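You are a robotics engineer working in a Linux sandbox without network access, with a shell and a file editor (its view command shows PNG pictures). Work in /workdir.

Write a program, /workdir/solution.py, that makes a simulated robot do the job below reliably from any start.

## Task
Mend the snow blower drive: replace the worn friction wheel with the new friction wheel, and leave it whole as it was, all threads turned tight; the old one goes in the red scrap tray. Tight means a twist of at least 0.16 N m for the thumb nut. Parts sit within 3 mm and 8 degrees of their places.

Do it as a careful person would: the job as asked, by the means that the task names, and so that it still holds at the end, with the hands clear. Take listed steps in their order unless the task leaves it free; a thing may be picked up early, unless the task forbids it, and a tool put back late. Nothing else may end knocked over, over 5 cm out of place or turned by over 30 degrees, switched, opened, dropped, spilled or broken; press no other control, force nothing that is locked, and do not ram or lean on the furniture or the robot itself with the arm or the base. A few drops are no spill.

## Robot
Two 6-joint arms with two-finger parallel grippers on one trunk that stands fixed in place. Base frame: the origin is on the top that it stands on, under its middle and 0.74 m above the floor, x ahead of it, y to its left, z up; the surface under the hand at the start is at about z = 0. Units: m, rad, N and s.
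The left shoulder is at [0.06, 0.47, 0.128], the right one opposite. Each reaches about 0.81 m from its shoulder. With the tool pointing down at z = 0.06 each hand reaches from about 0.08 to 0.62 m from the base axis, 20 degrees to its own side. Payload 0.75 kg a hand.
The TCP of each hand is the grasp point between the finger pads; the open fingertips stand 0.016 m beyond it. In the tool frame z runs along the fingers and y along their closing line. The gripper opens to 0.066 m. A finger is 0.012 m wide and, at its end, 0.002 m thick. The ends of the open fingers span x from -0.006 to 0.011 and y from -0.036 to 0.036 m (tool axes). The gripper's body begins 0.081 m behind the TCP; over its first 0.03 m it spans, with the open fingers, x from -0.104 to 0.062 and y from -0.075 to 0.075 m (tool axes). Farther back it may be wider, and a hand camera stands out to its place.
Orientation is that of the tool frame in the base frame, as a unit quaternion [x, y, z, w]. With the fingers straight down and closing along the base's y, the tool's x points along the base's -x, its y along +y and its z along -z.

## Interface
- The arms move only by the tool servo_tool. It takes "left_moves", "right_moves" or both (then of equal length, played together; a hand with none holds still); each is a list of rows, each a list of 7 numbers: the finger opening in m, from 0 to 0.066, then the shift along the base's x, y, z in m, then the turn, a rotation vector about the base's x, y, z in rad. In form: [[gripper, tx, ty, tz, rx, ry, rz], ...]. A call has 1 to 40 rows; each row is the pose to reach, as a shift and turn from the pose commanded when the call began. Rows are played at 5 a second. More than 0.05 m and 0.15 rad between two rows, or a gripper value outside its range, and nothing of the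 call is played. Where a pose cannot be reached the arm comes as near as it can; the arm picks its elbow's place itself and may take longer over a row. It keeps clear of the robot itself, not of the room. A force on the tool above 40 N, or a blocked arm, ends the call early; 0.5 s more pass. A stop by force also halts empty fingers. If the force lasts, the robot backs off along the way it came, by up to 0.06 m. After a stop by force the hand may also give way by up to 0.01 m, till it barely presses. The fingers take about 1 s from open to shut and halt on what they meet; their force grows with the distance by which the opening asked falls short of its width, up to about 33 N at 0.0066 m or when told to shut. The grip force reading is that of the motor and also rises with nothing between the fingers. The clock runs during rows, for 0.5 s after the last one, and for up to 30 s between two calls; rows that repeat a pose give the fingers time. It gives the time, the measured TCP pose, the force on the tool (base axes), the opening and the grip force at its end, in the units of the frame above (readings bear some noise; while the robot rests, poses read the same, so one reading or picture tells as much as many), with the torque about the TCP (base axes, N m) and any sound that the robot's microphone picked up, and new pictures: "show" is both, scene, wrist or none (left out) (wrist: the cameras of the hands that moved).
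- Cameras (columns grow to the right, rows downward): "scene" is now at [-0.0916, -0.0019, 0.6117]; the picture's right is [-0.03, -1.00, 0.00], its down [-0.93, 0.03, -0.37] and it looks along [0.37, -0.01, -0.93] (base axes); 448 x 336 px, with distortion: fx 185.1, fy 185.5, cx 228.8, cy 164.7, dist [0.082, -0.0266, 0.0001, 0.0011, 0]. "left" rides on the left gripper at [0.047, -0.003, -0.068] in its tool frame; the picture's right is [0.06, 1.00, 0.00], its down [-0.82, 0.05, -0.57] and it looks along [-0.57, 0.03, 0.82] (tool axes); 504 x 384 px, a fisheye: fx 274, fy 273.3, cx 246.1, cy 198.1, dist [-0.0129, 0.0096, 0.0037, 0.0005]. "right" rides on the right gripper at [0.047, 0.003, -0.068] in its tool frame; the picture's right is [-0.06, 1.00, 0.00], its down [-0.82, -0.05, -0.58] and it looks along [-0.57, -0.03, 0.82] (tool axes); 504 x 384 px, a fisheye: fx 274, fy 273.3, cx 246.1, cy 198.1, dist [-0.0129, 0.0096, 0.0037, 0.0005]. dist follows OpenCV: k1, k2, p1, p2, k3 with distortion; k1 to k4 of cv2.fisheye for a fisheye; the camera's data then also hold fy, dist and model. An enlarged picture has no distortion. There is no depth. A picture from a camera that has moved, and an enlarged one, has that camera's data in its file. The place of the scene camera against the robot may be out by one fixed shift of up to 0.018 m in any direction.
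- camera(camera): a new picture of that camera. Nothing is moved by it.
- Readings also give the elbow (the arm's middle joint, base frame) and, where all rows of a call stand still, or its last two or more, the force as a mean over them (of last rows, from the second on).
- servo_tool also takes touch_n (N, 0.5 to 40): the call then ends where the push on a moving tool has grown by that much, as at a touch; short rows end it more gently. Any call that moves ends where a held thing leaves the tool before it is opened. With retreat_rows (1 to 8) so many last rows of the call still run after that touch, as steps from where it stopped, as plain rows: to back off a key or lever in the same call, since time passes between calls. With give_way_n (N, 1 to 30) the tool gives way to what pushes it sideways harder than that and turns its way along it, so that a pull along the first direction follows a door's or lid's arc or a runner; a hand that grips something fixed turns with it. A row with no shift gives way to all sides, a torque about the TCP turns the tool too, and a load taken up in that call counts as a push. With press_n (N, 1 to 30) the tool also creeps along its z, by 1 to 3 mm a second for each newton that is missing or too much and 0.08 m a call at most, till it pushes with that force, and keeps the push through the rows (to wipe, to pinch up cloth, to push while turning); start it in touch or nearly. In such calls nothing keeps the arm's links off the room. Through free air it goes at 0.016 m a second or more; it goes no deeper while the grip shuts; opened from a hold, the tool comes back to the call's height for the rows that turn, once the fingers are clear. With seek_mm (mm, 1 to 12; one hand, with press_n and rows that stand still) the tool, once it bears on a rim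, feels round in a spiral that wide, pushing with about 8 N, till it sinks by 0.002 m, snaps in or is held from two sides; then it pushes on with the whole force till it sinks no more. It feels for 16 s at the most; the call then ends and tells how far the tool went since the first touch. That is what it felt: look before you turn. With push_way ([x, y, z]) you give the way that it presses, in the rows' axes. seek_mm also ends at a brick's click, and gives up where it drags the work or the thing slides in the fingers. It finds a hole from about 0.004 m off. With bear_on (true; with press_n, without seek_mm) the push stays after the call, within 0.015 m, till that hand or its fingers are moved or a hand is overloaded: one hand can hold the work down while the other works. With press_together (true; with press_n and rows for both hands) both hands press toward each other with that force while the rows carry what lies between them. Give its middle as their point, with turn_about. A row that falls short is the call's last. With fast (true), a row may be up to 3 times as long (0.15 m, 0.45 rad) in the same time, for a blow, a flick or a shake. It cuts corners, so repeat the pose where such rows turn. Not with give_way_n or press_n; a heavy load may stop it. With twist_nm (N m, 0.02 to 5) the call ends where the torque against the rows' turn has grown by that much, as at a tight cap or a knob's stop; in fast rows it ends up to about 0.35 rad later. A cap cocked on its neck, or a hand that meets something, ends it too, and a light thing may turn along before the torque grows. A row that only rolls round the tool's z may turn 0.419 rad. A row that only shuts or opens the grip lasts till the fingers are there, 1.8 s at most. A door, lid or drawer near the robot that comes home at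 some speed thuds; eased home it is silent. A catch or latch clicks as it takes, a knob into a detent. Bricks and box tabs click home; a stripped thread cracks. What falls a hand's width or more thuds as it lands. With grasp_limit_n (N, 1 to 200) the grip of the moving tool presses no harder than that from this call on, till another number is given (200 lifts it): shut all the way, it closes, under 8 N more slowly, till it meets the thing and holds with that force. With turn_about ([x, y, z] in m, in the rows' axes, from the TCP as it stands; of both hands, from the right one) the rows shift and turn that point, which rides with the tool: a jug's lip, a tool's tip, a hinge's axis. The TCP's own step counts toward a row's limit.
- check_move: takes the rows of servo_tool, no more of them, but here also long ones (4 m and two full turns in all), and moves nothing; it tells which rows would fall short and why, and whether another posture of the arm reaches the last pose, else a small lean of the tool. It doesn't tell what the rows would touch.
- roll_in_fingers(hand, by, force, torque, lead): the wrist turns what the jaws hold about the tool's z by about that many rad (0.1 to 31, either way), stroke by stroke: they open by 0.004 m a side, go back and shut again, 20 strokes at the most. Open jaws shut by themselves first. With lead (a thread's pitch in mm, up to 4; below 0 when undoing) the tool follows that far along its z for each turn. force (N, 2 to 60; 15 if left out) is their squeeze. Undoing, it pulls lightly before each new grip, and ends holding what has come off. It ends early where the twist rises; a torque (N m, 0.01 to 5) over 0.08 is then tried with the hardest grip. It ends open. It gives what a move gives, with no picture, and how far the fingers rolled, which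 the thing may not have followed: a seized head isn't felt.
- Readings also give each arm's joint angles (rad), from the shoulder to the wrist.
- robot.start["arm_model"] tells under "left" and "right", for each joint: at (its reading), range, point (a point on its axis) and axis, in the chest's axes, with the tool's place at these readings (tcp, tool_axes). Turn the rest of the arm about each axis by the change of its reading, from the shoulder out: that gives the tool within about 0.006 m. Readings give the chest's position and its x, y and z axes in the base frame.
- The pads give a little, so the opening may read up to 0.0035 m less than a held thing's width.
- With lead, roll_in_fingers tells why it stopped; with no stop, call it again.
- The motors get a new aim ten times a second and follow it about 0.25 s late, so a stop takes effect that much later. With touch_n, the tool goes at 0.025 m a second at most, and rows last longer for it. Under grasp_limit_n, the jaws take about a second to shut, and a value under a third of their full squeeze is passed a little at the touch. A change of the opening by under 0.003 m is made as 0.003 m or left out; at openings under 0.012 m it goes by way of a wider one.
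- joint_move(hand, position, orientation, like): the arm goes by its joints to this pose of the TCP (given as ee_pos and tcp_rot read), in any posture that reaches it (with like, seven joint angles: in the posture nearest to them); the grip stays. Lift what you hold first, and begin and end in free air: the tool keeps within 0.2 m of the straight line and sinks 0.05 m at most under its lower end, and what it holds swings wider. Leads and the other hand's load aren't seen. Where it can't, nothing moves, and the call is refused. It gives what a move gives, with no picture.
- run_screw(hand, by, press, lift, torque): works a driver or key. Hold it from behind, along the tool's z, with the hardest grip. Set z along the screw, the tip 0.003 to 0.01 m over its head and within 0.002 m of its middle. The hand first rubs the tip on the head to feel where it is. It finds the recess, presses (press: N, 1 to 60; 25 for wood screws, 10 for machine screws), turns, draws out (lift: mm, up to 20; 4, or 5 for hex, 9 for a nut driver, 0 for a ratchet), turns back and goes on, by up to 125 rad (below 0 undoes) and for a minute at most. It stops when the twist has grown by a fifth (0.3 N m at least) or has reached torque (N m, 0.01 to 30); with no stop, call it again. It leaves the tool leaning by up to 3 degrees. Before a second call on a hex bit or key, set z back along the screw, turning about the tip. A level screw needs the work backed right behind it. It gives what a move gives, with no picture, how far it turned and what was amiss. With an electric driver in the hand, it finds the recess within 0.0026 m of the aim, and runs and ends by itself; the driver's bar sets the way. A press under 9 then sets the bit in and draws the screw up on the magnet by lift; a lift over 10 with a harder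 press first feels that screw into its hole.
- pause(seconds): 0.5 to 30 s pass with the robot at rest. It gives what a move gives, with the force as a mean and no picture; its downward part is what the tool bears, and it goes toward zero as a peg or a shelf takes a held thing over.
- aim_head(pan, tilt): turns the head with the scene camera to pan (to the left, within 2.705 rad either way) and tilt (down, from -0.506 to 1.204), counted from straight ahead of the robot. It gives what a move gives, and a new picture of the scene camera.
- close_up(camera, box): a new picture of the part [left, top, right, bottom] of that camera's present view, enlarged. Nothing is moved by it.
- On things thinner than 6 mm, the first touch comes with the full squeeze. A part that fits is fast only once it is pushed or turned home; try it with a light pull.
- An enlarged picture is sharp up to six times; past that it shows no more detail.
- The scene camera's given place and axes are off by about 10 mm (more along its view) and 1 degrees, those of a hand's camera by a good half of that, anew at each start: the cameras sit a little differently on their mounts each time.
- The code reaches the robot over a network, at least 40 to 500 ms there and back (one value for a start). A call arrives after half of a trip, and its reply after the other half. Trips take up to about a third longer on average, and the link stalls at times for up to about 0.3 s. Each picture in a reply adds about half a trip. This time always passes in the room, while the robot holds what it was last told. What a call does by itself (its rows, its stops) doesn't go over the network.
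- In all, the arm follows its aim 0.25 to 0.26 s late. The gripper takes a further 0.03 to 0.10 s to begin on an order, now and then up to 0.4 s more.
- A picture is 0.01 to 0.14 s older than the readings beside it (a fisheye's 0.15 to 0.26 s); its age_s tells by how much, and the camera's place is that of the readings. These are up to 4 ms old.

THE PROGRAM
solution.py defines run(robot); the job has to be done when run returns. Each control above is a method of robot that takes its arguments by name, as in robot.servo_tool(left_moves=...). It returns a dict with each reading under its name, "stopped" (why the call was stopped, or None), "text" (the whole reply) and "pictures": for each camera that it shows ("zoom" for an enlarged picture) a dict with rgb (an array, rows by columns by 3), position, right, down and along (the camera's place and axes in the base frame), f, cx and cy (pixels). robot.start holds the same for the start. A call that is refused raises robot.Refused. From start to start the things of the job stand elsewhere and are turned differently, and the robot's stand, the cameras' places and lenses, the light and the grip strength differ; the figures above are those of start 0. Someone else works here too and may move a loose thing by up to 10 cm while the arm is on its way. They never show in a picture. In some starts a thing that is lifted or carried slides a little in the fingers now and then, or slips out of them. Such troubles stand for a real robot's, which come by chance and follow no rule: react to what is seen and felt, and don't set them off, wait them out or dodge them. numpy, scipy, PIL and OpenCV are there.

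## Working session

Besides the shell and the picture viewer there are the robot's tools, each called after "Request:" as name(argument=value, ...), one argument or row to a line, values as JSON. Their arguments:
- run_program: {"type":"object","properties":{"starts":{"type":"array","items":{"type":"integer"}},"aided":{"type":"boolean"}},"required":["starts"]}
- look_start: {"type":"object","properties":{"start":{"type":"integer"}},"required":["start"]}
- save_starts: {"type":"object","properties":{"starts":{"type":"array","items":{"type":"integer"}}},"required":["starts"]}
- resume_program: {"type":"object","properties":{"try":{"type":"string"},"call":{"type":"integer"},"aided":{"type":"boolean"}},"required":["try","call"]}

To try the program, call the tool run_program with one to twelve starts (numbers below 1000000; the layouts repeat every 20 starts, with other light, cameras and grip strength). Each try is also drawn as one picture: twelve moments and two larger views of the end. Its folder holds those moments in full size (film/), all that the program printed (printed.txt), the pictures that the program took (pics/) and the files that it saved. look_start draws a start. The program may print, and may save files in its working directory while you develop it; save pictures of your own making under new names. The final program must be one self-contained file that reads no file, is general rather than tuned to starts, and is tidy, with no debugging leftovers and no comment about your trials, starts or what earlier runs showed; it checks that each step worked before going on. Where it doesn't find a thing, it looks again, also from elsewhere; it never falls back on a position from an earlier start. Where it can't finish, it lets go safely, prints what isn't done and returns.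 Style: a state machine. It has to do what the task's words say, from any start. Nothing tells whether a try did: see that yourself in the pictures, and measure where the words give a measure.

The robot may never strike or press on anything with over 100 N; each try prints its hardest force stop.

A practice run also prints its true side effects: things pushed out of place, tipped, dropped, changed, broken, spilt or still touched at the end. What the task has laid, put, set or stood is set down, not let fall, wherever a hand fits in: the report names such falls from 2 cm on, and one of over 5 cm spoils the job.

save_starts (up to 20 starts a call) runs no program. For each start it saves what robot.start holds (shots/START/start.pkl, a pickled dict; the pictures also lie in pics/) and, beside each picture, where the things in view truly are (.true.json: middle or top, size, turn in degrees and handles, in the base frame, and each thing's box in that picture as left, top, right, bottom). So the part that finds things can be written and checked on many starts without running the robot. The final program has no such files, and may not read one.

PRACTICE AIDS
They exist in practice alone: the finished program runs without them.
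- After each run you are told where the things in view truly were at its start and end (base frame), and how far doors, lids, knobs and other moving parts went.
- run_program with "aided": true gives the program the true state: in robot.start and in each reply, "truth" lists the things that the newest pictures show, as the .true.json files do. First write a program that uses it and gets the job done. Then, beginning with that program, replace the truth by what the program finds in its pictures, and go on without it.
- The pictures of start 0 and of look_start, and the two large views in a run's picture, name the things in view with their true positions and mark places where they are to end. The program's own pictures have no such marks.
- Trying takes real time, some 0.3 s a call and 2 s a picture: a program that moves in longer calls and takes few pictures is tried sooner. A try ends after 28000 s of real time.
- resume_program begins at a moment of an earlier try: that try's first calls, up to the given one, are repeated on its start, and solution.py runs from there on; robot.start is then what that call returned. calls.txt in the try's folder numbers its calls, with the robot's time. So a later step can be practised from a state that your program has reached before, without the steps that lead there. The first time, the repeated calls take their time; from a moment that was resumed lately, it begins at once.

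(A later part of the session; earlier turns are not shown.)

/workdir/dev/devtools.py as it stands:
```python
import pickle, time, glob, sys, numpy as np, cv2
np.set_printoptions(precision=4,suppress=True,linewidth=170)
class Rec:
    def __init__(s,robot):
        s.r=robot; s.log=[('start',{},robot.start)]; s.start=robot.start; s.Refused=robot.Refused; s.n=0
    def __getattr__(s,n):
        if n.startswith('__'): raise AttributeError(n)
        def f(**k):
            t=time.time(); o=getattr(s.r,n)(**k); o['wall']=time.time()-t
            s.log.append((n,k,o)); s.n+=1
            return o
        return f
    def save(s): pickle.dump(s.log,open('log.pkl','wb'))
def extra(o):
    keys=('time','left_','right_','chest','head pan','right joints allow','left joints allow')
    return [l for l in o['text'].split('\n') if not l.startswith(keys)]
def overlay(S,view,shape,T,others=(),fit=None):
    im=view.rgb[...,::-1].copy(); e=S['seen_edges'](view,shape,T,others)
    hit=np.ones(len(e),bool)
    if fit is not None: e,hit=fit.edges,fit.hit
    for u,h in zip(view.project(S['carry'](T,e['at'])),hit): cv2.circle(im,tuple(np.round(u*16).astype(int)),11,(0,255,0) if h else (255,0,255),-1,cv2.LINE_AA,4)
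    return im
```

```bash
cd /workdir/dev; cat p4_bench.py
```

```text
# ---------------------------------------------------------------- the table, as the scene camera shows it

CELL = 0.005
GRID = np.stack(np.meshgrid(np.arange(-0.1, 0.7, CELL), np.arange(-0.75, 0.75, CELL), [0.0]), -1)[:, :, 0]


def cell(point):
    index = np.round((point[:2] - GRID[0, 0, :2]) / CELL).astype(int)[::-1]
    return tuple(np.clip(index, 0, np.array(GRID.shape[:2]) - 1))


def distance_to(mask):
    return cv2.distanceTransform((~mask).astype(np.uint8), cv2.DIST_L2, 5) * CELL


def clutter(view):
    """Which cells of the table show anything but a plain surface."""
    image = np.log(cv2.GaussianBlur(view.rgb.astype(np.float32), (0, 0), 0.8) + 20)
    slope = np.hypot(cv2.Sobel(image, -1, 1, 0), cv2.Sobel(image, -1, 0, 1)).max(-1) / 8
    uv = view.project(GRID).astype(np.float32)
    return cv2.remap(slope, uv[..., 0], uv[..., 1], cv2.INTER_LINEAR, borderValue=1) > 0.035


def covered(view, at, radius, height):
    """Which cells of the table an upright cylinder hides."""
    eye = view.place[:3, 3]
    return np.any([norm((GRID + (eye - GRID) * z / eye[2] - at)[..., :2]) < radius
                   for z in np.linspace(0, height, 6)], axis=0)


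def level(T, z):
    return flat((T[0, 3], T[1, 3], z), yaw_of(T))


def around(step):
    """Level offsets to try, each with no turn: none, then two rings."""
    rings = [(radius, a) for radius, count in ((1, 6), (2, 9)) for a in np.arange(count) * 2 * np.pi / count]
    return [(step * radius * np.array([np.cos(a), np.sin(a), 0]), 0.0) for radius, a in [(0, 0)] + rings]


# ---------------------------------------------------------------- what is known of the things

CLEAR = 0.135
STROKE = 50 * DEG
PITCH, THREAD = 1.25 * MM, 7.5 * MM


class Part:
    """`state` is fitted, held, lying, lost or scrapped. Lengths are given in mm: `width` is where the fingers
    take it, `grip` the height of their pads on it, `seat` its place on the drive."""

    def __init__(self, name, shape, tag, radius, width, grip, seat):
        self.name, self.shape, self.tag = name, shape, tag
        self.radius, self.width, self.grip = radius * MM, width * MM, grip * MM
        self.seat = np.array(seat) * MM
        self.opening = min(OPEN, self.width + 0.018)
        self.holes = 'hole' in shape.edges['tag']
        self.least = 0.55 if shape is PLATE else 0.7
        self.state, self.pose, self.grasp = 'fitted', None, None
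        self.raised, self.tight, self.seen = 0.0, False, False

    def tool(self, place, heading, lean=0.0):
        """The tool pose that holds the part where it stands at `place`."""
        return pads_at(place[:3, 3] + self.grip * UP, pointing_down(heading, lean))


class Bench:
    """Where the things are, how to find them and how a hand gets to them."""

    def __init__(self, robot):
        self.link = Link(robot)
        self.hands = [Hand(self.link, side) for side in ('right', 'left')]
        self.bearing = Part('bearing', BEARING, 'bearing', 20, 39, 7, (0, 0, 105))
        self.nuts = [Part('thumb nut', NUT, 'nut', 14, 25.4, 26, (*at, 56)) for at in STUDS]
        self.plate = Part('clamp plate', PLATE, 'plate', 62, 51.5, 11.5, (0, 0, 53))
        self.worn = Part('worn wheel', WORN, 'worn', 76, 39.2, 16, (0, 0, 50))
        self.new = Part('new wheel', NEW, 'new', 76, 39.2, 16, (0, 0, 50))
        self.new.state = 'lying'
        self.parts = [self.bearing, *self.nuts, self.plate, self.worn, self.new]
        self.scene_shift = np.zeros(3)
        self.drive = self.tray = self.room = None
        self.busy = None

    # the drive

    def seat(self, part):
        return self.drive @ flat(part.seat + part.raised * UP)

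    def drive_shape(self):
        shape = SHAFT
        if self.worn.state != 'fitted' and self.new.state != 'fitted':
            shape = shape + FLANGE
        hidden = ('hole', 'worn', 'new', 'hub') if self.plate.state == 'fitted' else ('hole',)
        clamped = PLATE_ON_WORN if self.worn.state == 'fitted' else PLATE_ON_NEW
        for part in self.parts:
            if part.state == 'fitted':
                own = clamped if part is self.plate else part.shape.without(*hidden)
                shape = shape + own.shifted(*(part.seat + part.raised * UP) / MM)
        return shape

    def sight_drive(self, hand, view=None):
        """Learns the hand's error from how its camera sees the drive."""
        view = view or hand.look()
        others = [(hand.held.shape, view.tool @ hand.held.grasp)] if hand.held else []
        for slack in (0.005, 0.012):
            fit = Fit(view, self.drive_shape(), self.drive, slack * np.array([0.6, 0.6, 0.6, 3, 3, 3]),
                      pose(None, view.tool[:3, 3]), slack, others)
            note('drive', hand, view, fit)
            if fit.share() > 0.7:
                break
        if fit.share() < 0.55:
            raise Trouble('the drive does not look as it should')
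        hand.correct(view, fit.pose, self.drive)
        hand.remember()
        return fit

    def meet_drive(self, hand):
        """A hand's first look at the drive, whose place only the scene camera has given so far."""
        view, shape = self.look_at(hand, self.drive[:3, 3] + 0.09 * UP, 0.1), self.drive_shape()
        found = search(view, shape, self.drive, 0.06, 0.003, np.arange(-10, 11, 5) * DEG)
        fit = max((Fit(view, shape, T, [0.01, 0.01, 0.01, 0.05, 0.05, 0.08], slack=0.01) for _, T in found),
                  key=Fit.share)
        note('meet', hand, view, fit)
        if fit.share() < 0.55 or fit.share('nut') < 0.5:
            raise Trouble('the hand camera does not find the drive')
        if not any(other.known_errors for other in self.hands):
            self.scene_shift = (fit.pose @ flat(0.15 * UP) - self.drive)[:3, 3] * (1, 1, 0)
            self.drive = moved(self.drive, self.scene_shift)
        hand.correct(view, fit.pose, self.drive)
        hand.remember()

    def level_on(self, hand, view, seen, z):
        """Learns the hand's tilt and height from a thing that stands level at z; gives the thing's pose."""
        tilt, tcp = turn(np.cross(seen[:3, 2], UP)), view.tool[:3, 3]
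        place = level(pose(tilt, tcp - tilt @ tcp) @ seen, z)
        hand.correct(view, seen, place)
        return place

    # the scene camera

    def scene(self):
        view = View(self.link.call('camera', camera='scene')['pictures']['scene'])
        view.place = moved(view.place, self.scene_shift)
        return view

    def scan(self, shape, step, yaws, least, what):
        """Finds a thing anywhere on the table; turns the head if it is not seen."""
        for pan in (0.0, -0.6, 0.6):
            if abs(self.link.last['head pan, tilt'][0] - pan) > 0.1:
                self.link.call('aim_head', pan=pan, tilt=1.2)
            view = self.scene()
            score, T = search(view, shape, flat((0.25, pan / 2, 0)), 0.45, step, yaws, 1)[0]
            note('scan', what, score, T)
            if score > least:
                return level(Fit(view, shape, T, [0.01, 0.01, 1e-4, 1e-4, 1e-4, 0.1], slack=0.008).pose, 0)
        raise Trouble(f'the {what} is not to be seen')

    def scan_tray(self):
        self.tray = self.scan(TRAY, 0.01, np.arange(0, 90, 10) * DEG, 0.6, 'scrap tray')

    def map_room(self):
        """How far each cell of the table is from its edge or any thing, and from things that may be tall."""
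        view = self.scene()
        marks = clutter(view) & ~covered(view, self.new.pose[:3, 3], 0.1, 0.02)
        known = covered(view, self.tray[:3, 3], 0.145, 0.025) | covered(view, self.drive[:3, 3], 0.095, 0.1)
        dense = cv2.blur((marks & ~known).astype(np.float32), (9, 9)) > 0.35
        dense = distance_to(distance_to(dense) > 0.04) > 0.04
        _, patches = cv2.connectedComponents((distance_to(marks) > 0.012).astype(np.uint8))
        table = patches == np.argmax(np.bincount(patches[(patches > 0) & (norm(GRID - self.drive[:3, 3]) < 0.3)]))
        ahead = [patches[cell(hand.shoulder * (1, 1.04, 1) + (x, 0, 0))] for hand in self.hands for x in (0.2, 0.26)]
        table |= np.isin(patches, ahead) & (patches > 0)
        self.room = distance_to(~table) + 0.012, distance_to(dense)

    def free_spot(self, hand, part):
        """The free place nearest to the drive at which a hand can easily put a part down, if there is one."""
        low, tall = self.room
        away = norm(GRID - self.drive[:3, 3])
        free = (low > part.radius + 0.035) & (tall > 0.125) & (away > max(0.17, part.radius + 0.13))
        for other in self.parts:
            if other.state == 'lying' and other is not part:
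                free &= norm((GRID - other.pose[:3, 3])[..., :2]) > part.radius + other.radius + 0.04
        for point in GRID[free][np.argsort(away[free])]:
            tool = part.tool(flat(point), 0)
            if hand.spare(tool, moved(tool, CLEAR * UP)) > 0.04:
                return [flat(point)]
        return []

    # getting about

    def use(self, hand):
        """Makes way for a hand."""
        if self.busy not in (None, hand):
            self.rest(self.busy)
        self.busy = hand

    def rest(self, hand):
        hand.rise(0.17)
        hand.move(pose(pointing_down(0), hand.shoulder * (1, 1, 0) + (0.22, 0, 0.29)))

    def travel(self, hand, target, near=0.004):
        """Goes to a tool pose, or as near to its tilt as the arm reaches, by way of a safe height."""
        self.use(hand)
        safe = CLEAR + (max(0.016, norm(hand.held.grasp[:3, 3])) if hand.held else 0.016)
        way = difference(target, hand.tool)
        far = norm(way[:2]) > 0.03 or norm(way[3:]) > 0.3
        if far:
            hand.rise(safe)
            hand.recall(target)
            if target[2, 3] < safe - 0.01:
                hand.go(hand.eased(moved(target, UP * (safe - target[2, 3]))), near=0.02)
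        hand.go(hand.eased(target), near)

    def look_at(self, hand, point, distance, heading=None):
        """A picture taken with the fingers pointing at a point from a distance above it."""
        tool = pose(None, point + distance * UP)
        tool[:3, :3] = pointing_down(hand.azimuth(tool) if heading is None else heading)
        hand.opening = OPEN
        self.travel(hand, hand.eased(tool @ pose(None, (0.2 * distance, 0, 0)), about=point), near=0.01)
        return hand.look()

    def crowding(self, tool):
        """How near the gripper's long side comes to things that may be tall, from 0 to 1."""
        gap = min(self.room[1][cell(carry(tool, (-0.104, y, -0.08)))] for y in (-0.07, 0.07))
        return max(0, 1 - gap / 0.06)

    def effort(self, hand, part, place, heading, lean):
        """How awkward it is for a hand to hold a part at a place in this way; infinite if it cannot."""
        tool, offset = part.tool(place, heading, lean), (place - self.drive)[:2, 3]
        on_drive = norm(offset) < 0.08
        if on_drive and part in self.nuts and abs(wrap(heading - np.arctan2(*offset[::-1]), np.pi)) > STROKE:
            return np.inf
        if on_drive and part.holes and abs(wrap(heading - yaw_of(place), THIRD)) > 30 * DEG:
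            return np.inf
        spare = hand.spare(tool, moved(tool, UP * (CLEAR - place[2, 3] if on_drive else 0.04)))
        return np.inf if spare < 0 else abs(hand.roll(tool)) + 60 * max(0, 0.03 - spare) + 4 * self.crowding(tool)

    def plan(self, part, start, ends, hands=None):
        """Picks the hand and the least lean that take a part from its place to one of `ends(hand)`.
        Gives the hand, the end and its tool poses at both."""
        headings = np.arange(-180, 180, 10) * DEG
        choices = [(hand, end) for hand in hands or self.hands for end in ends(hand)]
        for size in np.arange(0, 36, 3) * DEG:
            options = []
            for (hand, end), lean in ((choice, lean) for choice in choices for lean in {size, -size}):
                locked = part.holes and end[2, 3] > 0.03
                later = headings + (yaw_of(end) - yaw_of(start)) * locked
                first, second = (np.array([self.effort(hand, part, place, heading, lean) for heading in choice])
                                 for place, choice in ((start, headings), (end, later)))
                a, b = [np.argmin(first + second)] * 2 if locked else (np.argmin(first), np.argmin(second))
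                if np.isfinite(first[a] + second[b]):
                    options.append((first[a] + second[b] + 4 * norm((end - start)[:2, 3]), hand, end,
                                    part.tool(start, headings[a], lean), part.tool(end, later[b], lean)))
            if options:
                note('plan', part, size, min(options, key=lambda option: option[0]))
                return min(options, key=lambda option: option[0])[1:]
        raise Trouble(f'no hand can move the {part.name}')

    # loose parts

    def spot(self, hand, part, view):
        """The fit of a part that stands at or near its last place in a hand's picture, if it is there."""
        shape, tilt = part.shape.without('hole'), 0.03 if part.radius > 0.05 else 0.008
        spread = [0.006, 0.006, 0.003, tilt, tilt, 0.02]
        others = [other.pose for other in self.parts if other.state == 'lying' and other is not part]
        hiding = [(hand.held.shape, view.tool @ hand.held.grasp)] if hand.held else []
        fits = [Fit(view, shape, part.pose, spread, others=hiding)]
        if fits[0].share() < 0.75:
            fits += [Fit(view, shape, T, spread, others=hiding)
                     for _, T in search(view, shape, part.pose, 0.13, part.radius / 20 + 0.002, count=5)]
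        fits = [fit for fit in fits if all(norm((fit.pose - T)[:2, 3]) > 0.02 for T in others)]
        fit = max(fits, key=lambda fit: fit.share() - norm((fit.pose - part.pose)[:2, 3]), default=None)
        note('see', hand, view, fit, part)
        if fit is None or fit.share() < part.least:
            return None
        if part.holes:
            fit = Fit(view, part.shape, turn_to_holes(view, part.shape, fit.pose), spread, slack=0.002, others=hiding)
            note('holes', hand, view, fit, part)
        return fit

    def see(self, hand, part, view=None):
        """Finds a loose part with a hand's camera and takes the hand's tilt from it; gives whether it did."""
        view = view or hand.look()
        fit = self.spot(hand, part, view)
        if fit:
            part.pose = self.level_on(hand, view, fit.pose, part.pose[2, 3])
        return fit is not None

    def see_on_drive(self, hand, part):
        """Whether a lost part has dropped back over the shaft or its stud; takes in how high it sits."""
        view = self.look_at(hand, self.drive[:3, 3] + 0.07 * UP, 0.11)
        shape, seat = part.shape.without('hole'), self.drive @ flat(part.seat)
        heights = (0, THREAD) if part in self.nuts else (0, 0.01, 0.02)
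        fit = max((Fit(view, shape, moved(seat, z * UP), [0.002, 0.002, 0.004, 0.03, 0.03, 0.01],
                       others=[(self.drive_shape(), self.drive)]) for z in heights), key=Fit.share)
        note('see', hand, view, fit, part)
        shift = (fit.pose - seat)[:3, 3]
        if fit.share() < part.least or norm(shift[:2]) > 0.005:
            return False
        part.state, part.raised = 'fitted', THREAD if part in self.nuts else shift[2] * (shift[2] > 0.005)
        return True

    def locate(self, part):
        """Looks for a lost part at its last place, then round about."""
        last = part.pose[:3, 3] * (1, 1, 0)
        if norm(last - self.drive[:3, 3]) < 0.08 and self.see_on_drive(self.busy, part):
            return
        for offset, _ in around(0.14)[:7]:
            point = last + offset
            hand = min(self.hands, key=lambda hand: norm(hand.shoulder - point))
            if self.room[1][cell(point)] < 0.1 and norm(offset):
                continue
            part.pose = flat(point)
            if self.see(hand, part, self.look_at(hand, point + 0.03 * UP, 0.14)):
                part.state = 'lying'
                return
        part.pose = flat(last)
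        raise Trouble(f'the {part.name} is not to be found')

    def see_tray(self, hand):
        for _ in range(2):
            view = self.look_at(hand, self.tray[:3, 3], 0.17)
            found = search(view, TRAY, self.tray, 0.12, 0.006, np.arange(-20, 21, 5) * DEG)
            fit = max((Fit(view, TRAY, T, [0.01, 0.01, 0.004, 0.03, 0.03, 0.08]) for _, T in found), key=Fit.share)
            note('tray', hand, view, fit)
            if fit.share() > 0.6:
                self.tray = self.level_on(hand, view, fit.pose, 0)
                hand.remember()
                return
            self.rest(hand)
            self.scan_tray()
        raise Trouble('the hand camera does not find the scrap tray')

    def see_held(self, hand):
        """Measures how the part lies in the fingers; gives the picture."""
        part, view = hand.held, hand.look()
        if part.holes and not part.seen:
            part.grasp = inverse(view.tool) @ turn_to_holes(view, part.shape, view.tool @ part.grasp)
        for slack in (0.003, 0.009):
            fit = Fit(view, part.shape, view.tool @ part.grasp, slack * np.array([0.6, 0.2, 0.5, 4, 12, 6]),
                      view.tool @ pose(None, PAD), slack)
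            note('held', hand, view, fit, part)
            if fit.share() > 0.7:
                break
        if fit.share() < 0.45:
            raise Trouble(f'the {part.name} does not lie in the fingers as it should')
        part.grasp = inverse(view.tool) @ fit.pose
        return view
```

```bash
cd /workdir/dev; cat p5_job.py
```

```text
# ---------------------------------------------------------------- handling the parts

NUT_OPEN = 0.035
TIGHT = 0.4
TRAY_FLOOR, STUD_TOP, HUB_TOP, SHAFT_TOP = 0.004, 0.07, 0.074, 0.1195


class Fitter(Bench):
    """Takes parts off the drive and puts them on."""

    def close_in(self, hand, tool):
        """Brings the open fingers down to a tool pose on the drive, looking on the way."""
        for height in (CLEAR + 0.02, max(tool[2, 3] + 0.022, 0.112)):
            self.travel(hand, moved(tool, UP * (height - tool[2, 3])))
            self.sight_drive(hand)
        hand.approach(tool)

    def clasp(self, hand, part, place):
        """Shuts the fingers on a part that stands at `place`."""
        hand.grip(0.0)
        note('clasp', hand, part)
        if abs(hand.width - part.width) > 0.004:
            hand.grip(part.opening)
            raise Trouble(f'the fingers did not close on the {part.name}')
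        hand.hold(part, place)

    def release(self, hand, state, opening=None):
        """Takes the push off the part that was set down, and lets go of it."""
        part = hand.held
        hand.shift(0.002 * UP)
        hand.held, part.state = None, state
        hand.grip(opening or part.opening)
        note('release', hand, part)

    def lift_off(self, part, hand, tool):
        """Draws a part up off the shaft."""
        hand.opening = part.opening
        self.close_in(hand, tool)
        self.clasp(hand, part, self.seat(part))
        part.raised, part.seen = 0.0, False
        for height in (hand.underside + 0.025, CLEAR):
            hand.rise(hand.height + height - hand.underside, step=0.006)
        self.see_held(hand)

    def set_down(self, hand, place, heading):
        """Lowers the held part until it stands at a place, and lets go; gives False if the place is taken."""
        part = hand.held
        self.travel(hand, moved(hand.putting(place, heading), 0.05 * UP))
        view = self.see_held(hand)
        for other in self.parts:
            if other.state == 'lying' and norm((other.pose - place)[:2, 3]) < 0.13 + part.radius + other.radius:
                fit = self.spot(hand, other, view)
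                if fit and norm((fit.pose - other.pose)[:2, 3]) > 0.02:
                    other.pose, other.seen = level(fit.pose, other.pose[2, 3]), False
                    if norm((other.pose - place)[:2, 3]) < part.radius + other.radius + 0.03:
                        return False
        target = hand.putting(place, heading)
        hand.go(hand.eased(moved(target, 0.035 * UP)))
        hand.approach(moved(target, 0.016 * UP))
        if not hand.lower(moved(target, -0.02 * UP)) or hand.height > target[2, 3] + 0.014:
            raise Trouble(f'the {part.name} does not come to stand where it should')
        hand.error[2] -= hand.underside - place[2, 3]
        hand.remember()
        part.pose = level(hand.tool @ part.grasp, place[2, 3])
        self.release(hand, 'lying')
        hand.rise(hand.height + 0.05)
        if not self.see(hand, part):
            part.state = 'lost'
            raise Trouble(f'the {part.name} does not stand where it was put')
        return True

    def park(self, hand):
        """Puts the held part down at a free place on the table."""
        part = hand.held
        for _ in range(3):
            for place in self.free_spot(hand, part):
                headings = heading_of(hand.tool) + np.arange(-180, 180, 10) * DEG
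                tools = [hand.putting(place, heading) for heading in headings]
                best = np.argmin([abs(hand.roll(tool)) + 100 * max(0, 0.02 - hand.spare(tool))
                                  + 4 * self.crowding(tool) for tool in tools])
                if self.set_down(hand, place, headings[best]):
                    return
        raise Trouble(f'there is no room for the {part.name}')

    def fetch(self, part, ends, hands=None):
        """Picks a part up from the table so that it can be brought to one of `ends(hand)`.
        Gives the hand, the end and the tool's heading there."""
        for _ in range(6):
            planned = part.pose
            hand, end, tool, goal = self.plan(part, planned, ends, hands)
            above = moved(goal, UP * (CLEAR - end[2, 3]))
            if part.holes and part.seen and end[2, 3] > 0.03 and not hand.knows(above):
                hand.opening = OPEN
                self.travel(hand, above)
                self.sight_drive(hand)
            hand.opening = OPEN
            self.travel(hand, moved(tool, 0.06 * UP))
            if not self.see(hand, part):
                part.state = 'lost'
                raise Trouble(f'the {part.name} is not where it was')
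            change, first, part.seen = difference(part.pose, planned), not part.seen, True
            if norm(change[:2]) < 0.015 and not (part.holes and (first or abs(wrap(change[5], THIRD)) > 8 * DEG)):
                break
        else:
            raise Trouble(f'the {part.name} does not stay in its place')
        hand.opening = part.opening
        for height in (0.025, 0.0):
            aimed = part.pose
            target = pads_at(aimed[:3, 3] + (part.grip + height) * UP, tool[:3, :3])
            hand.go(target) if height else hand.approach(target)
            if height and (not self.see(hand, part) or norm((part.pose - aimed)[:2, 3]) > 0.008):
                raise Trouble(f'the {part.name} has moved')
        self.clasp(hand, part, part.pose)
        hand.rise(hand.height + 0.03)
        self.see_held(hand)
        return hand, end, heading_of(goal)

    def take(self, part, ends, hands=None):
        """Takes a part from the table or the drive; gives the same as `fetch`."""
        if part.state == 'lying':
            return self.fetch(part, ends, hands)
        hand, end, tool, goal = self.plan(part, self.seat(part), ends, hands)
        self.lift_off(part, hand, tool)
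        return hand, end, heading_of(goal)

    def hover(self, hand, place, heading, height):
        """The tool pose that has the held part upright over a place, with its underside at a height."""
        return hand.putting(moved(place, UP * (height - place[2, 3])), heading, THIRD if hand.held.holes else None)

    def take_aim(self, hand):
        """A look at the held part and, unless that hides it, at the drive."""
        view = self.see_held(hand)
        if not hand.held.holes:
            self.sight_drive(hand, view)

    def bring_over(self, hand, place, heading):
        self.travel(hand, self.hover(hand, place, heading, CLEAR))
        self.take_aim(hand)

    def feel_in(self, hand, place, heading, rim, floor, tries):
        """Lowers the held part at a place until its underside gets well past the height `rim`, toward `floor`.
        If it bears on the rim, it is lifted and tried at the next offset."""
        for shift, yaw in tries:
            aimed = moved(place, shift) @ flat((0, 0, 0), yaw)
            hand.go(self.hover(hand, aimed, heading, rim + 0.02))
            hand.approach(self.hover(hand, aimed, heading, rim + 0.012))
            self.take_aim(hand)
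            hand.approach(self.hover(hand, aimed, heading, rim + 0.003))
            target = self.hover(hand, aimed, heading, floor - 0.004)
            hand.lower(target)
            if hand.underside > floor + 0.0015 and not hand.held.holes:
                hand.lower(target, 8.0)
            note('feel', hand, rim, floor, shift, yaw)
            if floor - 0.0035 < hand.underside < (rim + floor) / 2 or hand.underside < floor and floor > 0.08:
                return
            hand.rise(self.hover(hand, aimed, heading, rim + 0.01)[2, 3])
            self.see_held(hand)
        raise Trouble(f'the {hand.held.name} does not go on')

    def mount_disc(self, part):
        """Brings a wheel or the plate down over the shaft and the studs."""
        seats = [self.drive @ flat(part.seat, k * THIRD) for k in range(3)]
        hand, seat, heading = self.take(part, lambda hand: seats)
        self.bring_over(hand, seat, heading)
        if part is self.new:
            self.feel_in(hand, seat, heading, SHAFT_TOP, 0.088, around(0.002))
        yaws = np.array([0, 0, 1, -1, 2, -2, 3, -3]) * 1.2 * DEG
        rim = STUD_TOP if part is self.new else HUB_TOP
        self.feel_in(hand, seat, heading, rim, seat[2, 3], [(np.zeros(3), yaw) for yaw in yaws])
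        self.release(hand, 'fitted')
        hand.rise(CLEAR + 0.02)
        self.sight_drive(hand)

    # thumb nuts

    def stroke(self, hand, nut):
        """The headings between which a hand turns a nut, with its fingers clear of the shaft."""
        seat, options = self.seat(nut), []
        outward = np.arctan2(*(seat - self.drive)[1::-1, 3])
        for middle in (outward, outward + np.pi):
            tool = nut.tool(seat, middle)
            roll = hand.roll(tool) - hand.error[5]
            low, high = np.clip([roll - STROKE, roll + STROKE], 0.05 - ROLL, ROLL - 0.05) - roll + middle
            crowding = max(self.crowding(nut.tool(seat, heading)) for heading in (low, middle, high))
            options.append((3 * (low - high) + 4 * crowding + 0.5 * np.cos(middle), low, high))
        return min(options)[1:]

    def nut_hand(self, nut):
        def spare(hand):
            tool = nut.tool(self.seat(nut), self.stroke(hand, nut)[0] + 0.5)
            return min(0.015, hand.spare(tool, moved(tool, 0.04 * UP)))
        return max(self.hands, key=spare)

    def straddle(self, hand, nut, start, end):
        """Puts the open fingers round a nut at the heading `start`; gives that tool pose for a seated nut."""
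        hand.opening = NUT_OPEN
        tool, other = (hand.eased(nut.tool(self.seat(nut), heading)) for heading in (start, end))
        self.travel(hand, moved(other, UP * (CLEAR + 0.02 - other[2, 3])))
        hand.spin_true(start - end)
        self.close_in(hand, tool)
        return moved(tool, -nut.raised * UP)

    def turn_nut(self, hand, nut, home, angle):
        """Grips a nut and turns it by one stroke."""
        fix = difference(moved(home, nut.raised * UP), hand.tool) / 2
        fix *= min(1, 0.1 / (norm(fix[3:]) + 1e-9))
        height = hand.height
        hand.spin(angle, [(NUT_OPEN, *fix), (0, *fix)])
        note('stroke', hand, nut, fix, height)
        if abs(hand.width - nut.width) > 0.005:
            hand.grip(NUT_OPEN)
            raise Trouble('the fingers missed the thumb nut')
        nut.raised = np.clip(nut.raised + PITCH * angle / (2 * np.pi), 0, THREAD)

    def tighten(self, hand, nut, home, angle):
        """One slow stroke. Where the nut begins to resist, the wrist goes on in small steps until the twist is
        enough, for a stop on torque turns it back a little. Gives whether the nut is tight."""
        def left():
            return abs(angle) - wrap(heading_of(home) - heading_of(hand.tool))

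        self.turn_nut(hand, nut, home, 0.0)
        hand.spin(angle, step=0.1, same_axis=True, twist_nm=0.25)
        note('twist', hand, left())
        for _ in range(20):
            if hand.twist > TIGHT or left() < 8 * DEG:
                break
            hand.spin(-5 * DEG, same_axis=True)
            note('twist', hand, left())
        nut.raised = max(0, nut.raised - PITCH * (abs(angle) - left()) / (2 * np.pi))
        return hand.twist > TIGHT

    def turn_back(self, hand, home):
        back = wrap(heading_of(home) - heading_of(hand.tool))
        hand.spin(back, [(NUT_OPEN, 0, 0, 0, 0, 0, 0)] * 2, same_axis=True)

    def unscrew(self, nut):
        """Turns a nut off its stud; ends holding it."""
        hand = self.nut_hand(nut)
        low, high = self.stroke(hand, nut)
        home = self.straddle(hand, nut, low, high)
        for _ in range(int(1.5 * THREAD / PITCH * 2 * np.pi / (high - low))):
            self.turn_nut(hand, nut, home, high - low)
            if nut.raised < THREAD:
                self.turn_back(hand, home)
                continue
            hand.hold(nut, self.seat(nut))
            if hand.pull():
                hand.rise(hand.height + 0.015)
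                self.see_held(hand)
                return hand
            hand.held, nut.state = None, 'fitted'
            hand.shift(-0.005 * UP)
            self.turn_back(hand, home)
        raise Trouble('the thumb nut does not come off')

    def place_nut(self, nut):
        """Sets a nut on the tip of its stud."""
        nut.raised, nut.tight = THREAD, False
        hand, seat, heading = self.fetch(nut, lambda hand: [self.seat(nut)], [self.nut_hand(nut)])
        self.bring_over(hand, seat, heading)
        self.feel_in(hand, seat, heading, STUD_TOP, seat[2, 3], around(0.0012))
        self.release(hand, 'fitted', NUT_OPEN)

    def screw(self, nut):
        """Runs a nut down and tightens it."""
        hand = self.nut_hand(nut)
        low, high = self.stroke(hand, nut)
        home = moved(self.straddle(hand, nut, high, low), -0.001 * UP)
        for _ in range(int(1.5 * THREAD / PITCH * 2 * np.pi / (high - low))):
            if nut.raised > 0.45 * PITCH:
                self.turn_nut(hand, nut, home, low - high)
            elif self.tighten(hand, nut, home, low - high):
                hand.grip(NUT_OPEN)
                note('twist', hand, 0)
                nut.tight, nut.raised = True, 0.0
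                return
            self.turn_back(hand, home)
        raise Trouble('the thumb nut does not become tight')

    def push_home(self, part):
        """Sets the bearing on the end of the shaft and pushes it, ever harder, until it snaps home."""
        hand, seat, heading = self.take(part, lambda hand: [self.drive @ flat(part.seat)])
        self.bring_over(hand, seat, heading)
        self.link.heard = ''
        self.feel_in(hand, seat, heading, SHAFT_TOP, 0.109, around(0.0015))
        for force in (14, 20, 26, 32, 36):
            if not self.link.heard:
                hand.sink(hand.tool, 0.004 + force / 1200, touch_n=force)
                hand.ease_off()
                note('press', hand)
        part.tight = bool(self.link.heard)
        self.release(hand, 'fitted')
        hand.rise(CLEAR + 0.02)
        if not part.tight:
            raise Trouble('the bearing does not snap home')


# ---------------------------------------------------------------- the state machine

class State(Enum):
    SURVEY = 'find the drive, the new wheel and the tray'
    PULL_BEARING = 'pull the bearing off'
    UNDO_NUTS = 'take the thumb nuts off'
    LIFT_PLATE = 'lift the clamp plate off'
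    SCRAP_WHEEL = 'put the worn wheel in the scrap tray'
    FIT_WHEEL = 'put the new wheel on'
    FIT_PLATE = 'put the clamp plate on'
    SCREW_NUTS = 'screw the thumb nuts on tight'
    PUSH_BEARING = 'push the bearing home'
    INSPECT = 'check the whole'
    RECOVER = 'recover'
    GIVE_UP = 'give up'
    DONE = 'done'


class Job(Fitter):
    """One method for each state; it gives the next one. A step that fails is taken up again after RECOVER."""

    def run(self, state=State.SURVEY):
        self.step, self.failures = state, Counter()
        while state is not State.DONE:
            if state not in (State.RECOVER, State.GIVE_UP):
                self.step = state
            note('state', self, state)
            try:
                state = getattr(self, state.name.lower())()
            except Trouble as trouble:
                print(f'While trying to {state.value}: {trouble}.')
                note('trouble', self)
                self.failures[self.step] += 1
                state = State.RECOVER if self.failures[self.step] < 3 else State.GIVE_UP

    def survey(self):
        for hand in self.hands:
            self.rest(hand)
            if not hand.calibrate():
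                print('no calibration')
        self.drive = self.scan(self.drive_shape(), 0.004, np.arange(0, 120, 15) * DEG, 0.45, 'drive')
        for hand in sorted(self.hands, key=lambda hand: norm(hand.shoulder - self.drive[:3, 3])):
            self.meet_drive(hand)
        self.rest(self.busy)
        self.busy = None
        self.scan_tray()
        self.new.pose = self.scan(NEW, 0.006, [0.0], 0.6, 'new wheel')
        self.map_room()
        return State.PULL_BEARING

    def take_off(self, part):
        if part.state == 'fitted':
            self.park(self.take(part, lambda hand: self.free_spot(hand, part))[0])

    def pull_bearing(self):
        self.take_off(self.bearing)
        return State.UNDO_NUTS

    def undo_nuts(self):
        for nut in self.nuts:
            if nut.state == 'fitted':
                self.park(self.unscrew(nut))
                return State.UNDO_NUTS
        return State.LIFT_PLATE

    def lift_plate(self):
        self.take_off(self.plate)
        return State.SCRAP_WHEEL

    def scrap_wheel(self):
        def ends(hand):
            return [level(self.tray, TRAY_FLOOR)]

        part = self.worn
        if part.state == 'lying' and norm((part.pose - self.tray)[:2, 3]) < 0.03:
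            part.state = 'scrapped'
            return State.FIT_WHEEL
        self.see_tray(self.plan(part, self.seat(part) if part.state == 'fitted' else part.pose, ends)[0])
        hand, end, heading = self.take(part, ends, [self.busy])
        if not self.set_down(hand, end, heading):
            raise Trouble('something lies in the tray')
        return State.SCRAP_WHEEL

    def fit_wheel(self):
        if self.new.state != 'fitted' or self.new.raised:
            self.mount_disc(self.new)
        return State.FIT_PLATE

    def fit_plate(self):
        if self.plate.state != 'fitted' or self.plate.raised:
            self.mount_disc(self.plate)
        return State.SCREW_NUTS

    def screw_nuts(self):
        for nut in self.nuts:
            if nut.state == 'lying':
                self.place_nut(nut)
                return State.SCREW_NUTS
            if not nut.tight:
                self.screw(nut)
                return State.SCREW_NUTS
        return State.PUSH_BEARING

    def push_bearing(self):
        self.push_home(self.bearing)
        return State.INSPECT

    def inspect(self):
        hand = self.busy
        self.sight_drive(hand, self.look_at(hand, self.drive[:3, 3] + 0.09 * UP, 0.07))
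        self.rest(hand)
        return State.DONE

    def recover(self):
        hand = self.busy
        if hand:
            hand.grip(hand.opening)
            hand.rise(CLEAR + 0.02)
            if hand.held:
                self.park(hand)
        for part in self.parts:
            if part.state == 'lost':
                self.locate(part)
        return self.step

    def give_up(self):
        print('Not done:', self.step.value)
        return State.DONE


def run(robot):
    Job(robot).run()
```

```bash
cd /workdir/dev; cat dev_tail.py; cat lib.py; cat sv.py; ls ../runs | tail; ls ../runs/022* | head -50
```

```text
import sys, pickle, glob, traceback, time
sys.path.insert(0, '/workdir/dev')
from devtools import Rec, extra
np.set_printoptions(precision=4, suppress=True, linewidth=200)
U6 = np.array([1e3, 1e3, 1e3, 57.3, 57.3, 57.3])
NOTES = open('notes.txt', 'w')
DEV = dict(seq=[], r=None, base=0, views=[], job=None)
TRUE = {'bearing': 'ball bearing', 'thumb nut': 'thumb nut', 'clamp plate': 'clamp plate', 'worn wheel': 'worn friction wheel', 'new wheel': 'new friction wheel'}
def _truth(name, near=None):
    t = [(x['centre'], x['yaw'], x['tilt']) for x in DEV['job'].link.last.get('truth', []) if x['name'] == TRUE[name]]
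    if near is not None and t: t = [min(t, key=lambda x: norm(np.array(x[0][:2]) - near[:2]))]
    return t
def _r(v, k=1): return str(np.round(v, k).tolist()).replace(' ', '')
def _st(h):
    L = h.link.last
    return f"F{_r(h.read('wrist_force'))} T{_r(h.read('torque'),2)} w{h.width*1e3:.1f} {(L['stopped'] or '').replace('stopped in ', '').replace('the force on the tool changed by as much as was asked', 'TOUCH').split(';')[0][:70]} {[l[:90] for l in extra(L) if not l.startswith(('stopped', 'taken'))] or ''}"
def _flat(o):
    if isinstance(o, Part): return ('@part', DEV['job'].parts.index(o))
    if isinstance(o, Hand): return ('@hand', DEV['job'].hands.index(o))
    if isinstance(o, State): return ('@state', o.name)
    if isinstance(o, View): return ('@view', {k: v for k, v in o.__dict__.items() if k != 'cues'})
    return o
def _dump(job, state):
    d = lambda o, skip: {k: _flat(v) for k, v in o.__dict__.items() if k not in skip}
    return dict(job=d(job, ('link', 'hands', 'parts', 'nuts', 'failures')), hands=[d(h, ('link',)) for h in job.hands], parts=[d(p, ('shape',)) for p in job.parts],
                last={k: v for k, v in job.link.last.items() if k != 'pictures'}, state=state.name)
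def _restore(job, st):
    def un(v):
        if isinstance(v, tuple) and len(v) == 2 and isinstance(v[0], str):
            if v[0] == '@view':
                o = View.__new__(View); o.__dict__.update(v[1], cues={}); return o
            return {'@part': job.parts, '@hand': job.hands, '@state': State}[v[0]][v[1]]
        return v
    keep = ('radius', 'width', 'grip', 'opening', 'tag', 'holes', 'least')
    for o, d in [(job, st['job'])] + list(zip(job.hands, st['hands'])) + [(p, {k: v for k, v in d.items() if k not in keep}) for p, d in zip(job.parts, st['parts'])]:
        o.__dict__.update({k: un(v) for k, v in d.items()})
def note(kind, *a):
    n = DEV['r'].n + DEV['base']; job = DEV['job']; p = lambda *x: print(n, kind, *x, file=NOTES, flush=True)
    if kind == 'state':
        p(f'=== {a[1].name} t={job.link.last["time"]:.0f} wall={time.time()-DEV["t0"]:.0f}'); DEV['seq'].append(f'{n}:{a[1].name[:11]}'); pickle.dump(_dump(job, a[1]), open(f'state_{n}.pkl', 'wb'))
    elif kind == 'trouble':
        p(sys.exc_info()[1])
        print('   ', n, ' < '.join(f'{f.name}:{f.lineno}' for f in traceback.extract_tb(sys.exc_info()[2])[::-1]), _st(job.busy or job.hands[0]))
        p([(x['name'][:9], x['centre'], x['tilt']) for x in job.link.last.get('truth', []) if 'centre' in x and x['name'] in TRUE.values()])
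    elif kind in ('drive', 'meet', 'see', 'holes', 'tray', 'held'):
        h, v, f = a[:3]; rec = dict(n=n, kind=kind, view={k: x for k, x in v.__dict__.items() if k not in ('cues', 'rgb')}, png=cv2.imencode('.png', v.rgb)[1], side=h.side,
                                    states=[(q.state, q.raised) for q in job.parts], drive=job.drive, part=job.parts.index(a[3]) if len(a) > 3 else None)
        if f is not None:
            rec.update(pose=f.pose, edges=f.edges, hit=f.hit, guess=f.place(np.zeros(6)))
            tags = ' '.join(f'{t}:{f.share(t):.2f}' for t in sorted(set(f.edges['tag'])) if t)
            more = ''
            if kind == 'held':
                G = inverse(v.tool) @ f.pose; more = f"pad{_r((carry(G, a[3].grip*UP)-PAD)*1e3)} axis{_r(G[:2,2]*57.3)}"
            if kind in ('see', 'holes'): more = f"at{_r(f.pose[:3,3]*1e3)} yaw{yaw_of(f.pose)/DEG:.1f} {_truth(a[3].name, f.pose[:3,3])}"
            if kind in ('drive', 'meet'): more = f"err{_r(h.error*U6)} z{h.height*1e3:.0f} hd{heading_of(h.tool)/DEG:.0f}"
            p(h.side[0], f'{f.share():.2f}', tags, 'x' + _r(f.x * U6), more)
        else: p('none')
        DEV['views'].append(rec)
    elif kind == 'go':
        m = difference(a[1], a[0].tool) * U6
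        if a[2] >= 4 or VERBOSE: p(a[0].side[0], _r(a[1][:3, 3] * 1e3, 0), 'tries', a[2] + 1, 'miss', _r(m), _st(a[0]))
    elif kind == 'lower' or kind == 'approach':
        if VERBOSE or kind == 'lower': p(_r(a[0].miss(a[1])[:2] * -1e3), _r(difference(a[0].tool, a[1])[2:] * U6[2:]), 'u%.1f' % (a[0].underside * 1e3) if a[0].held else '', _st(a[0]))
    elif kind == 'pull': p('%.1f' % ((a[0].height - a[1]) * 1e3), _st(a[0]), _truth('thumb nut', a[0].tool[:3, 3]))
    elif kind == 'twist': p('%.2f left %.0f' % (a[0].twist, a[1] / DEG), _st(a[0]), _truth('thumb nut', a[0].tool[:3, 3]))
    elif kind == 'sag': p(_r(a[1] * 57.3), _r(a[0].sag * 57.3))
    elif kind == 'scan': p(a[0], round(a[1], 2), _r(a[2][:2, 3], 3))
    elif kind == 'plan':
        c, h, end, t0, t1 = a[2]; p(a[0].name, h.side, f'lean {a[1]/DEG:.0f} cost {c:.1f} hd {heading_of(t0)/DEG:.0f}->{heading_of(t1)/DEG:.0f} end', _r(end[:3, 3], 3))
    elif kind in ('clasp', 'release'): p(a[1].name, _r(a[0].tool[:3, 3] * 1e3), _st(a[0]), _truth(a[1].name, a[0].tool[:3, 3]))
    elif kind == 'feel': p('underside %.1f rim %.1f floor %.1f' % (a[0].underside * 1e3, a[1] * 1e3, a[2] * 1e3), _r(a[3][:2] * 1e3), round(a[4] / DEG, 1), _truth(a[0].held.name, a[0].tool[:3, 3]))
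    elif kind == 'stroke': p('%.2f' % (a[1].raised * 1e3), 'miss', _r(a[2] * 2 * U6), 'dz %.1f hd %.0f' % ((a[0].height - a[3]) * 1e3, heading_of(a[0].tool) / DEG), _st(a[0]), _truth('thumb nut', a[0].tool[:3, 3]))
    elif kind == 'press': p('u%.1f' % (a[0].underside * 1e3), _st(a[0]), _truth('bearing'))
    else: p(*[_r(x, 4) if isinstance(x, np.ndarray) else x for x in a])
def run(robot):
    r = DEV['r'] = Rec(robot); DEV['t0'] = time.time(); st = None
    if RESUME:
        st = pickle.load(open(glob.glob(f'/workdir/runs/{RESUME[0]:03d}_start{RESUME[1]}/state_{RESUME[2]}.pkl')[0], 'rb')); DEV['base'] = RESUME[2]
        r.start = {**st['last'], **r.start}
    job = DEV['job'] = Job(r)
    try:
        if st: _restore(job, st)
        if 'experiment' in globals(): experiment(job)
        elif st: job.resume_state = None; job.run(State[st['state']]) if st['state'] not in ('RECOVER', 'GIVE_UP') else _go_on(job)
        else: job.run()
    finally:
        for _, _, o in r.log:
            if o is not r.log[0][2] and 'scene' not in o.get('pictures', {}): o['pictures'] = {}
        print(*DEV['seq'], 'wall %.0f' % (time.time() - DEV['t0'])); r.save(); pickle.dump(DEV['views'], open('views.pkl', 'wb'))
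def _go_on(job):
    job.failures = Counter(); job.run(job.recover())
import sys,pickle,json,glob,time; sys.path.insert(0,'/workdir'); sys.path.insert(0,'/workdir/dev')
from mos import mosaic
def note(*a): pass
for _f in ('p1_vision.py','p2_parts.py','p3_hand.py','p4_bench.py','p5_job.py'): exec(compile(open('/workdir/dev/'+_f).read(),_f,'exec'))
np.set_printoptions(precision=4,suppress=True,linewidth=170)
def folder(run,start="*"): return glob.glob(f'/workdir/runs/{run:03d}_start{start}')[0]
def load(run,start="*"): return pickle.load(open(folder(run,start)+'/log.pkl','rb'))
def views(run,start="*"):
    V=pickle.load(open(folder(run,start)+'/views.pkl','rb'))
    for r in V:
        v=View.__new__(View); v.__dict__.update(r['view'],cues={},rgb=cv2.imdecode(r['png'],1)); r['v']=v
    return V
def shot(k):
    s=pickle.load(open(f'/workdir/shots/{k}/start.pkl','rb')); T={}
    for t in json.load(open(f'/workdir/shots/{k}/pics/000_scene.true.json'))['things']: T[t['name']]=t
    return s,T
def dots(view,e,hit,T,im=None):
    im=view.rgb[...,::-1].copy() if im is None else im
    for u,h in zip(view.project(carry(T,e['at'])),hit): cv2.circle(im,tuple(np.round(np.clip(u,-999,999)*16).astype(int)),10,(0,255,0) if h else (255,0,255),-1,cv2.LINE_AA,4)
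    return im
def draw(view,fit=None,shape=None,T=None,im=None):
    if fit is not None: return dots(view,fit.edges,fit.hit,fit.pose,im)
    e=seen_edges(view,shape,T); return dots(view,e,np.ones(len(e),bool),T,im)
def label(im,t): cv2.putText(im,str(t),(3,12),0,0.45,(0,255,255),1); return im
def save(ims,cols,scale=1): cv2.imwrite('/workdir/pics/m.png',mosaic(ims,cols,scale))
U6=np.array([1e3,1e3,1e3,57.3,57.3,57.3])
class Fake:
    Refused=Exception
    def __init__(s,st): s.start=st
_J=[]
def shape_of(r):
    if not _J: _J.append(Job(Fake(shot(0)[0])))
    j=_J[0]
    for q,(s,ra) in zip(j.parts,r['states']): q.state,q.raised=s,ra
    if r['kind'] in('drive','meet'): return j.drive_shape()
    if r['kind']=='tray': return TRAY
    s=j.parts[r['part']].shape
    return s.without('hole') if r['kind']=='see' else s
# sv.py cols scale run:start:n[,n...] ...   overlays of the fits
from lib import *
import os
if os.path.exists('/workdir/pics/m.png'): os.remove('/workdir/pics/m.png')
ims=[]
for a in sys.argv[3:]:
    run,st,ns=a.split(':'); V=views(int(run),st)
    for n in ns.split(','):
        raw=n.endswith('r'); n=n.rstrip('r')
        sel=[V[int(n)]] if n.startswith('-') else [r for r in V if r['n']==int(n)]
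        for r in sel[-1:] if raw else sel:
            im=dots(r['v'],r['edges'],r['hit'],r['pose']) if 'pose' in r and not raw else r['v'].rgb[...,::-1].copy()
            ims.append(label(im,f"{st} {r['n']} {r['kind']}"))
save(ims,int(sys.argv[1]),float(sys.argv[2]))
018_start4
019_start4
020_start4
021_start4
022_start0
022_start1
022_start2
022_start3
022_start5
022_start8
../runs/022_start0:
calls.txt
film
film.png
log.pkl
notes.txt
pics
printed.txt
solution.py
state_0.pkl
state_147.pkl
state_229.pkl
state_26.pkl
state_305.pkl
state_341.pkl
state_388.pkl
state_446.pkl
state_482.pkl
state_520.pkl
state_58.pkl
state_585.pkl
state_622.pkl
state_682.pkl
state_718.pkl
state_777.pkl
state_821.pkl
state_825.pkl
state_866.pkl
state_870.pkl
state_910.pkl
views.pkl

../runs/022_start1:
calls.txt
film
film.png
log.pkl
notes.txt
pics
printed.txt
solution.py
state_0.pkl
state_155.pkl
state_233.pkl
state_30.pkl
state_314.pkl
state_353.pkl
state_392.pkl
state_452.pkl
state_492.pkl
```

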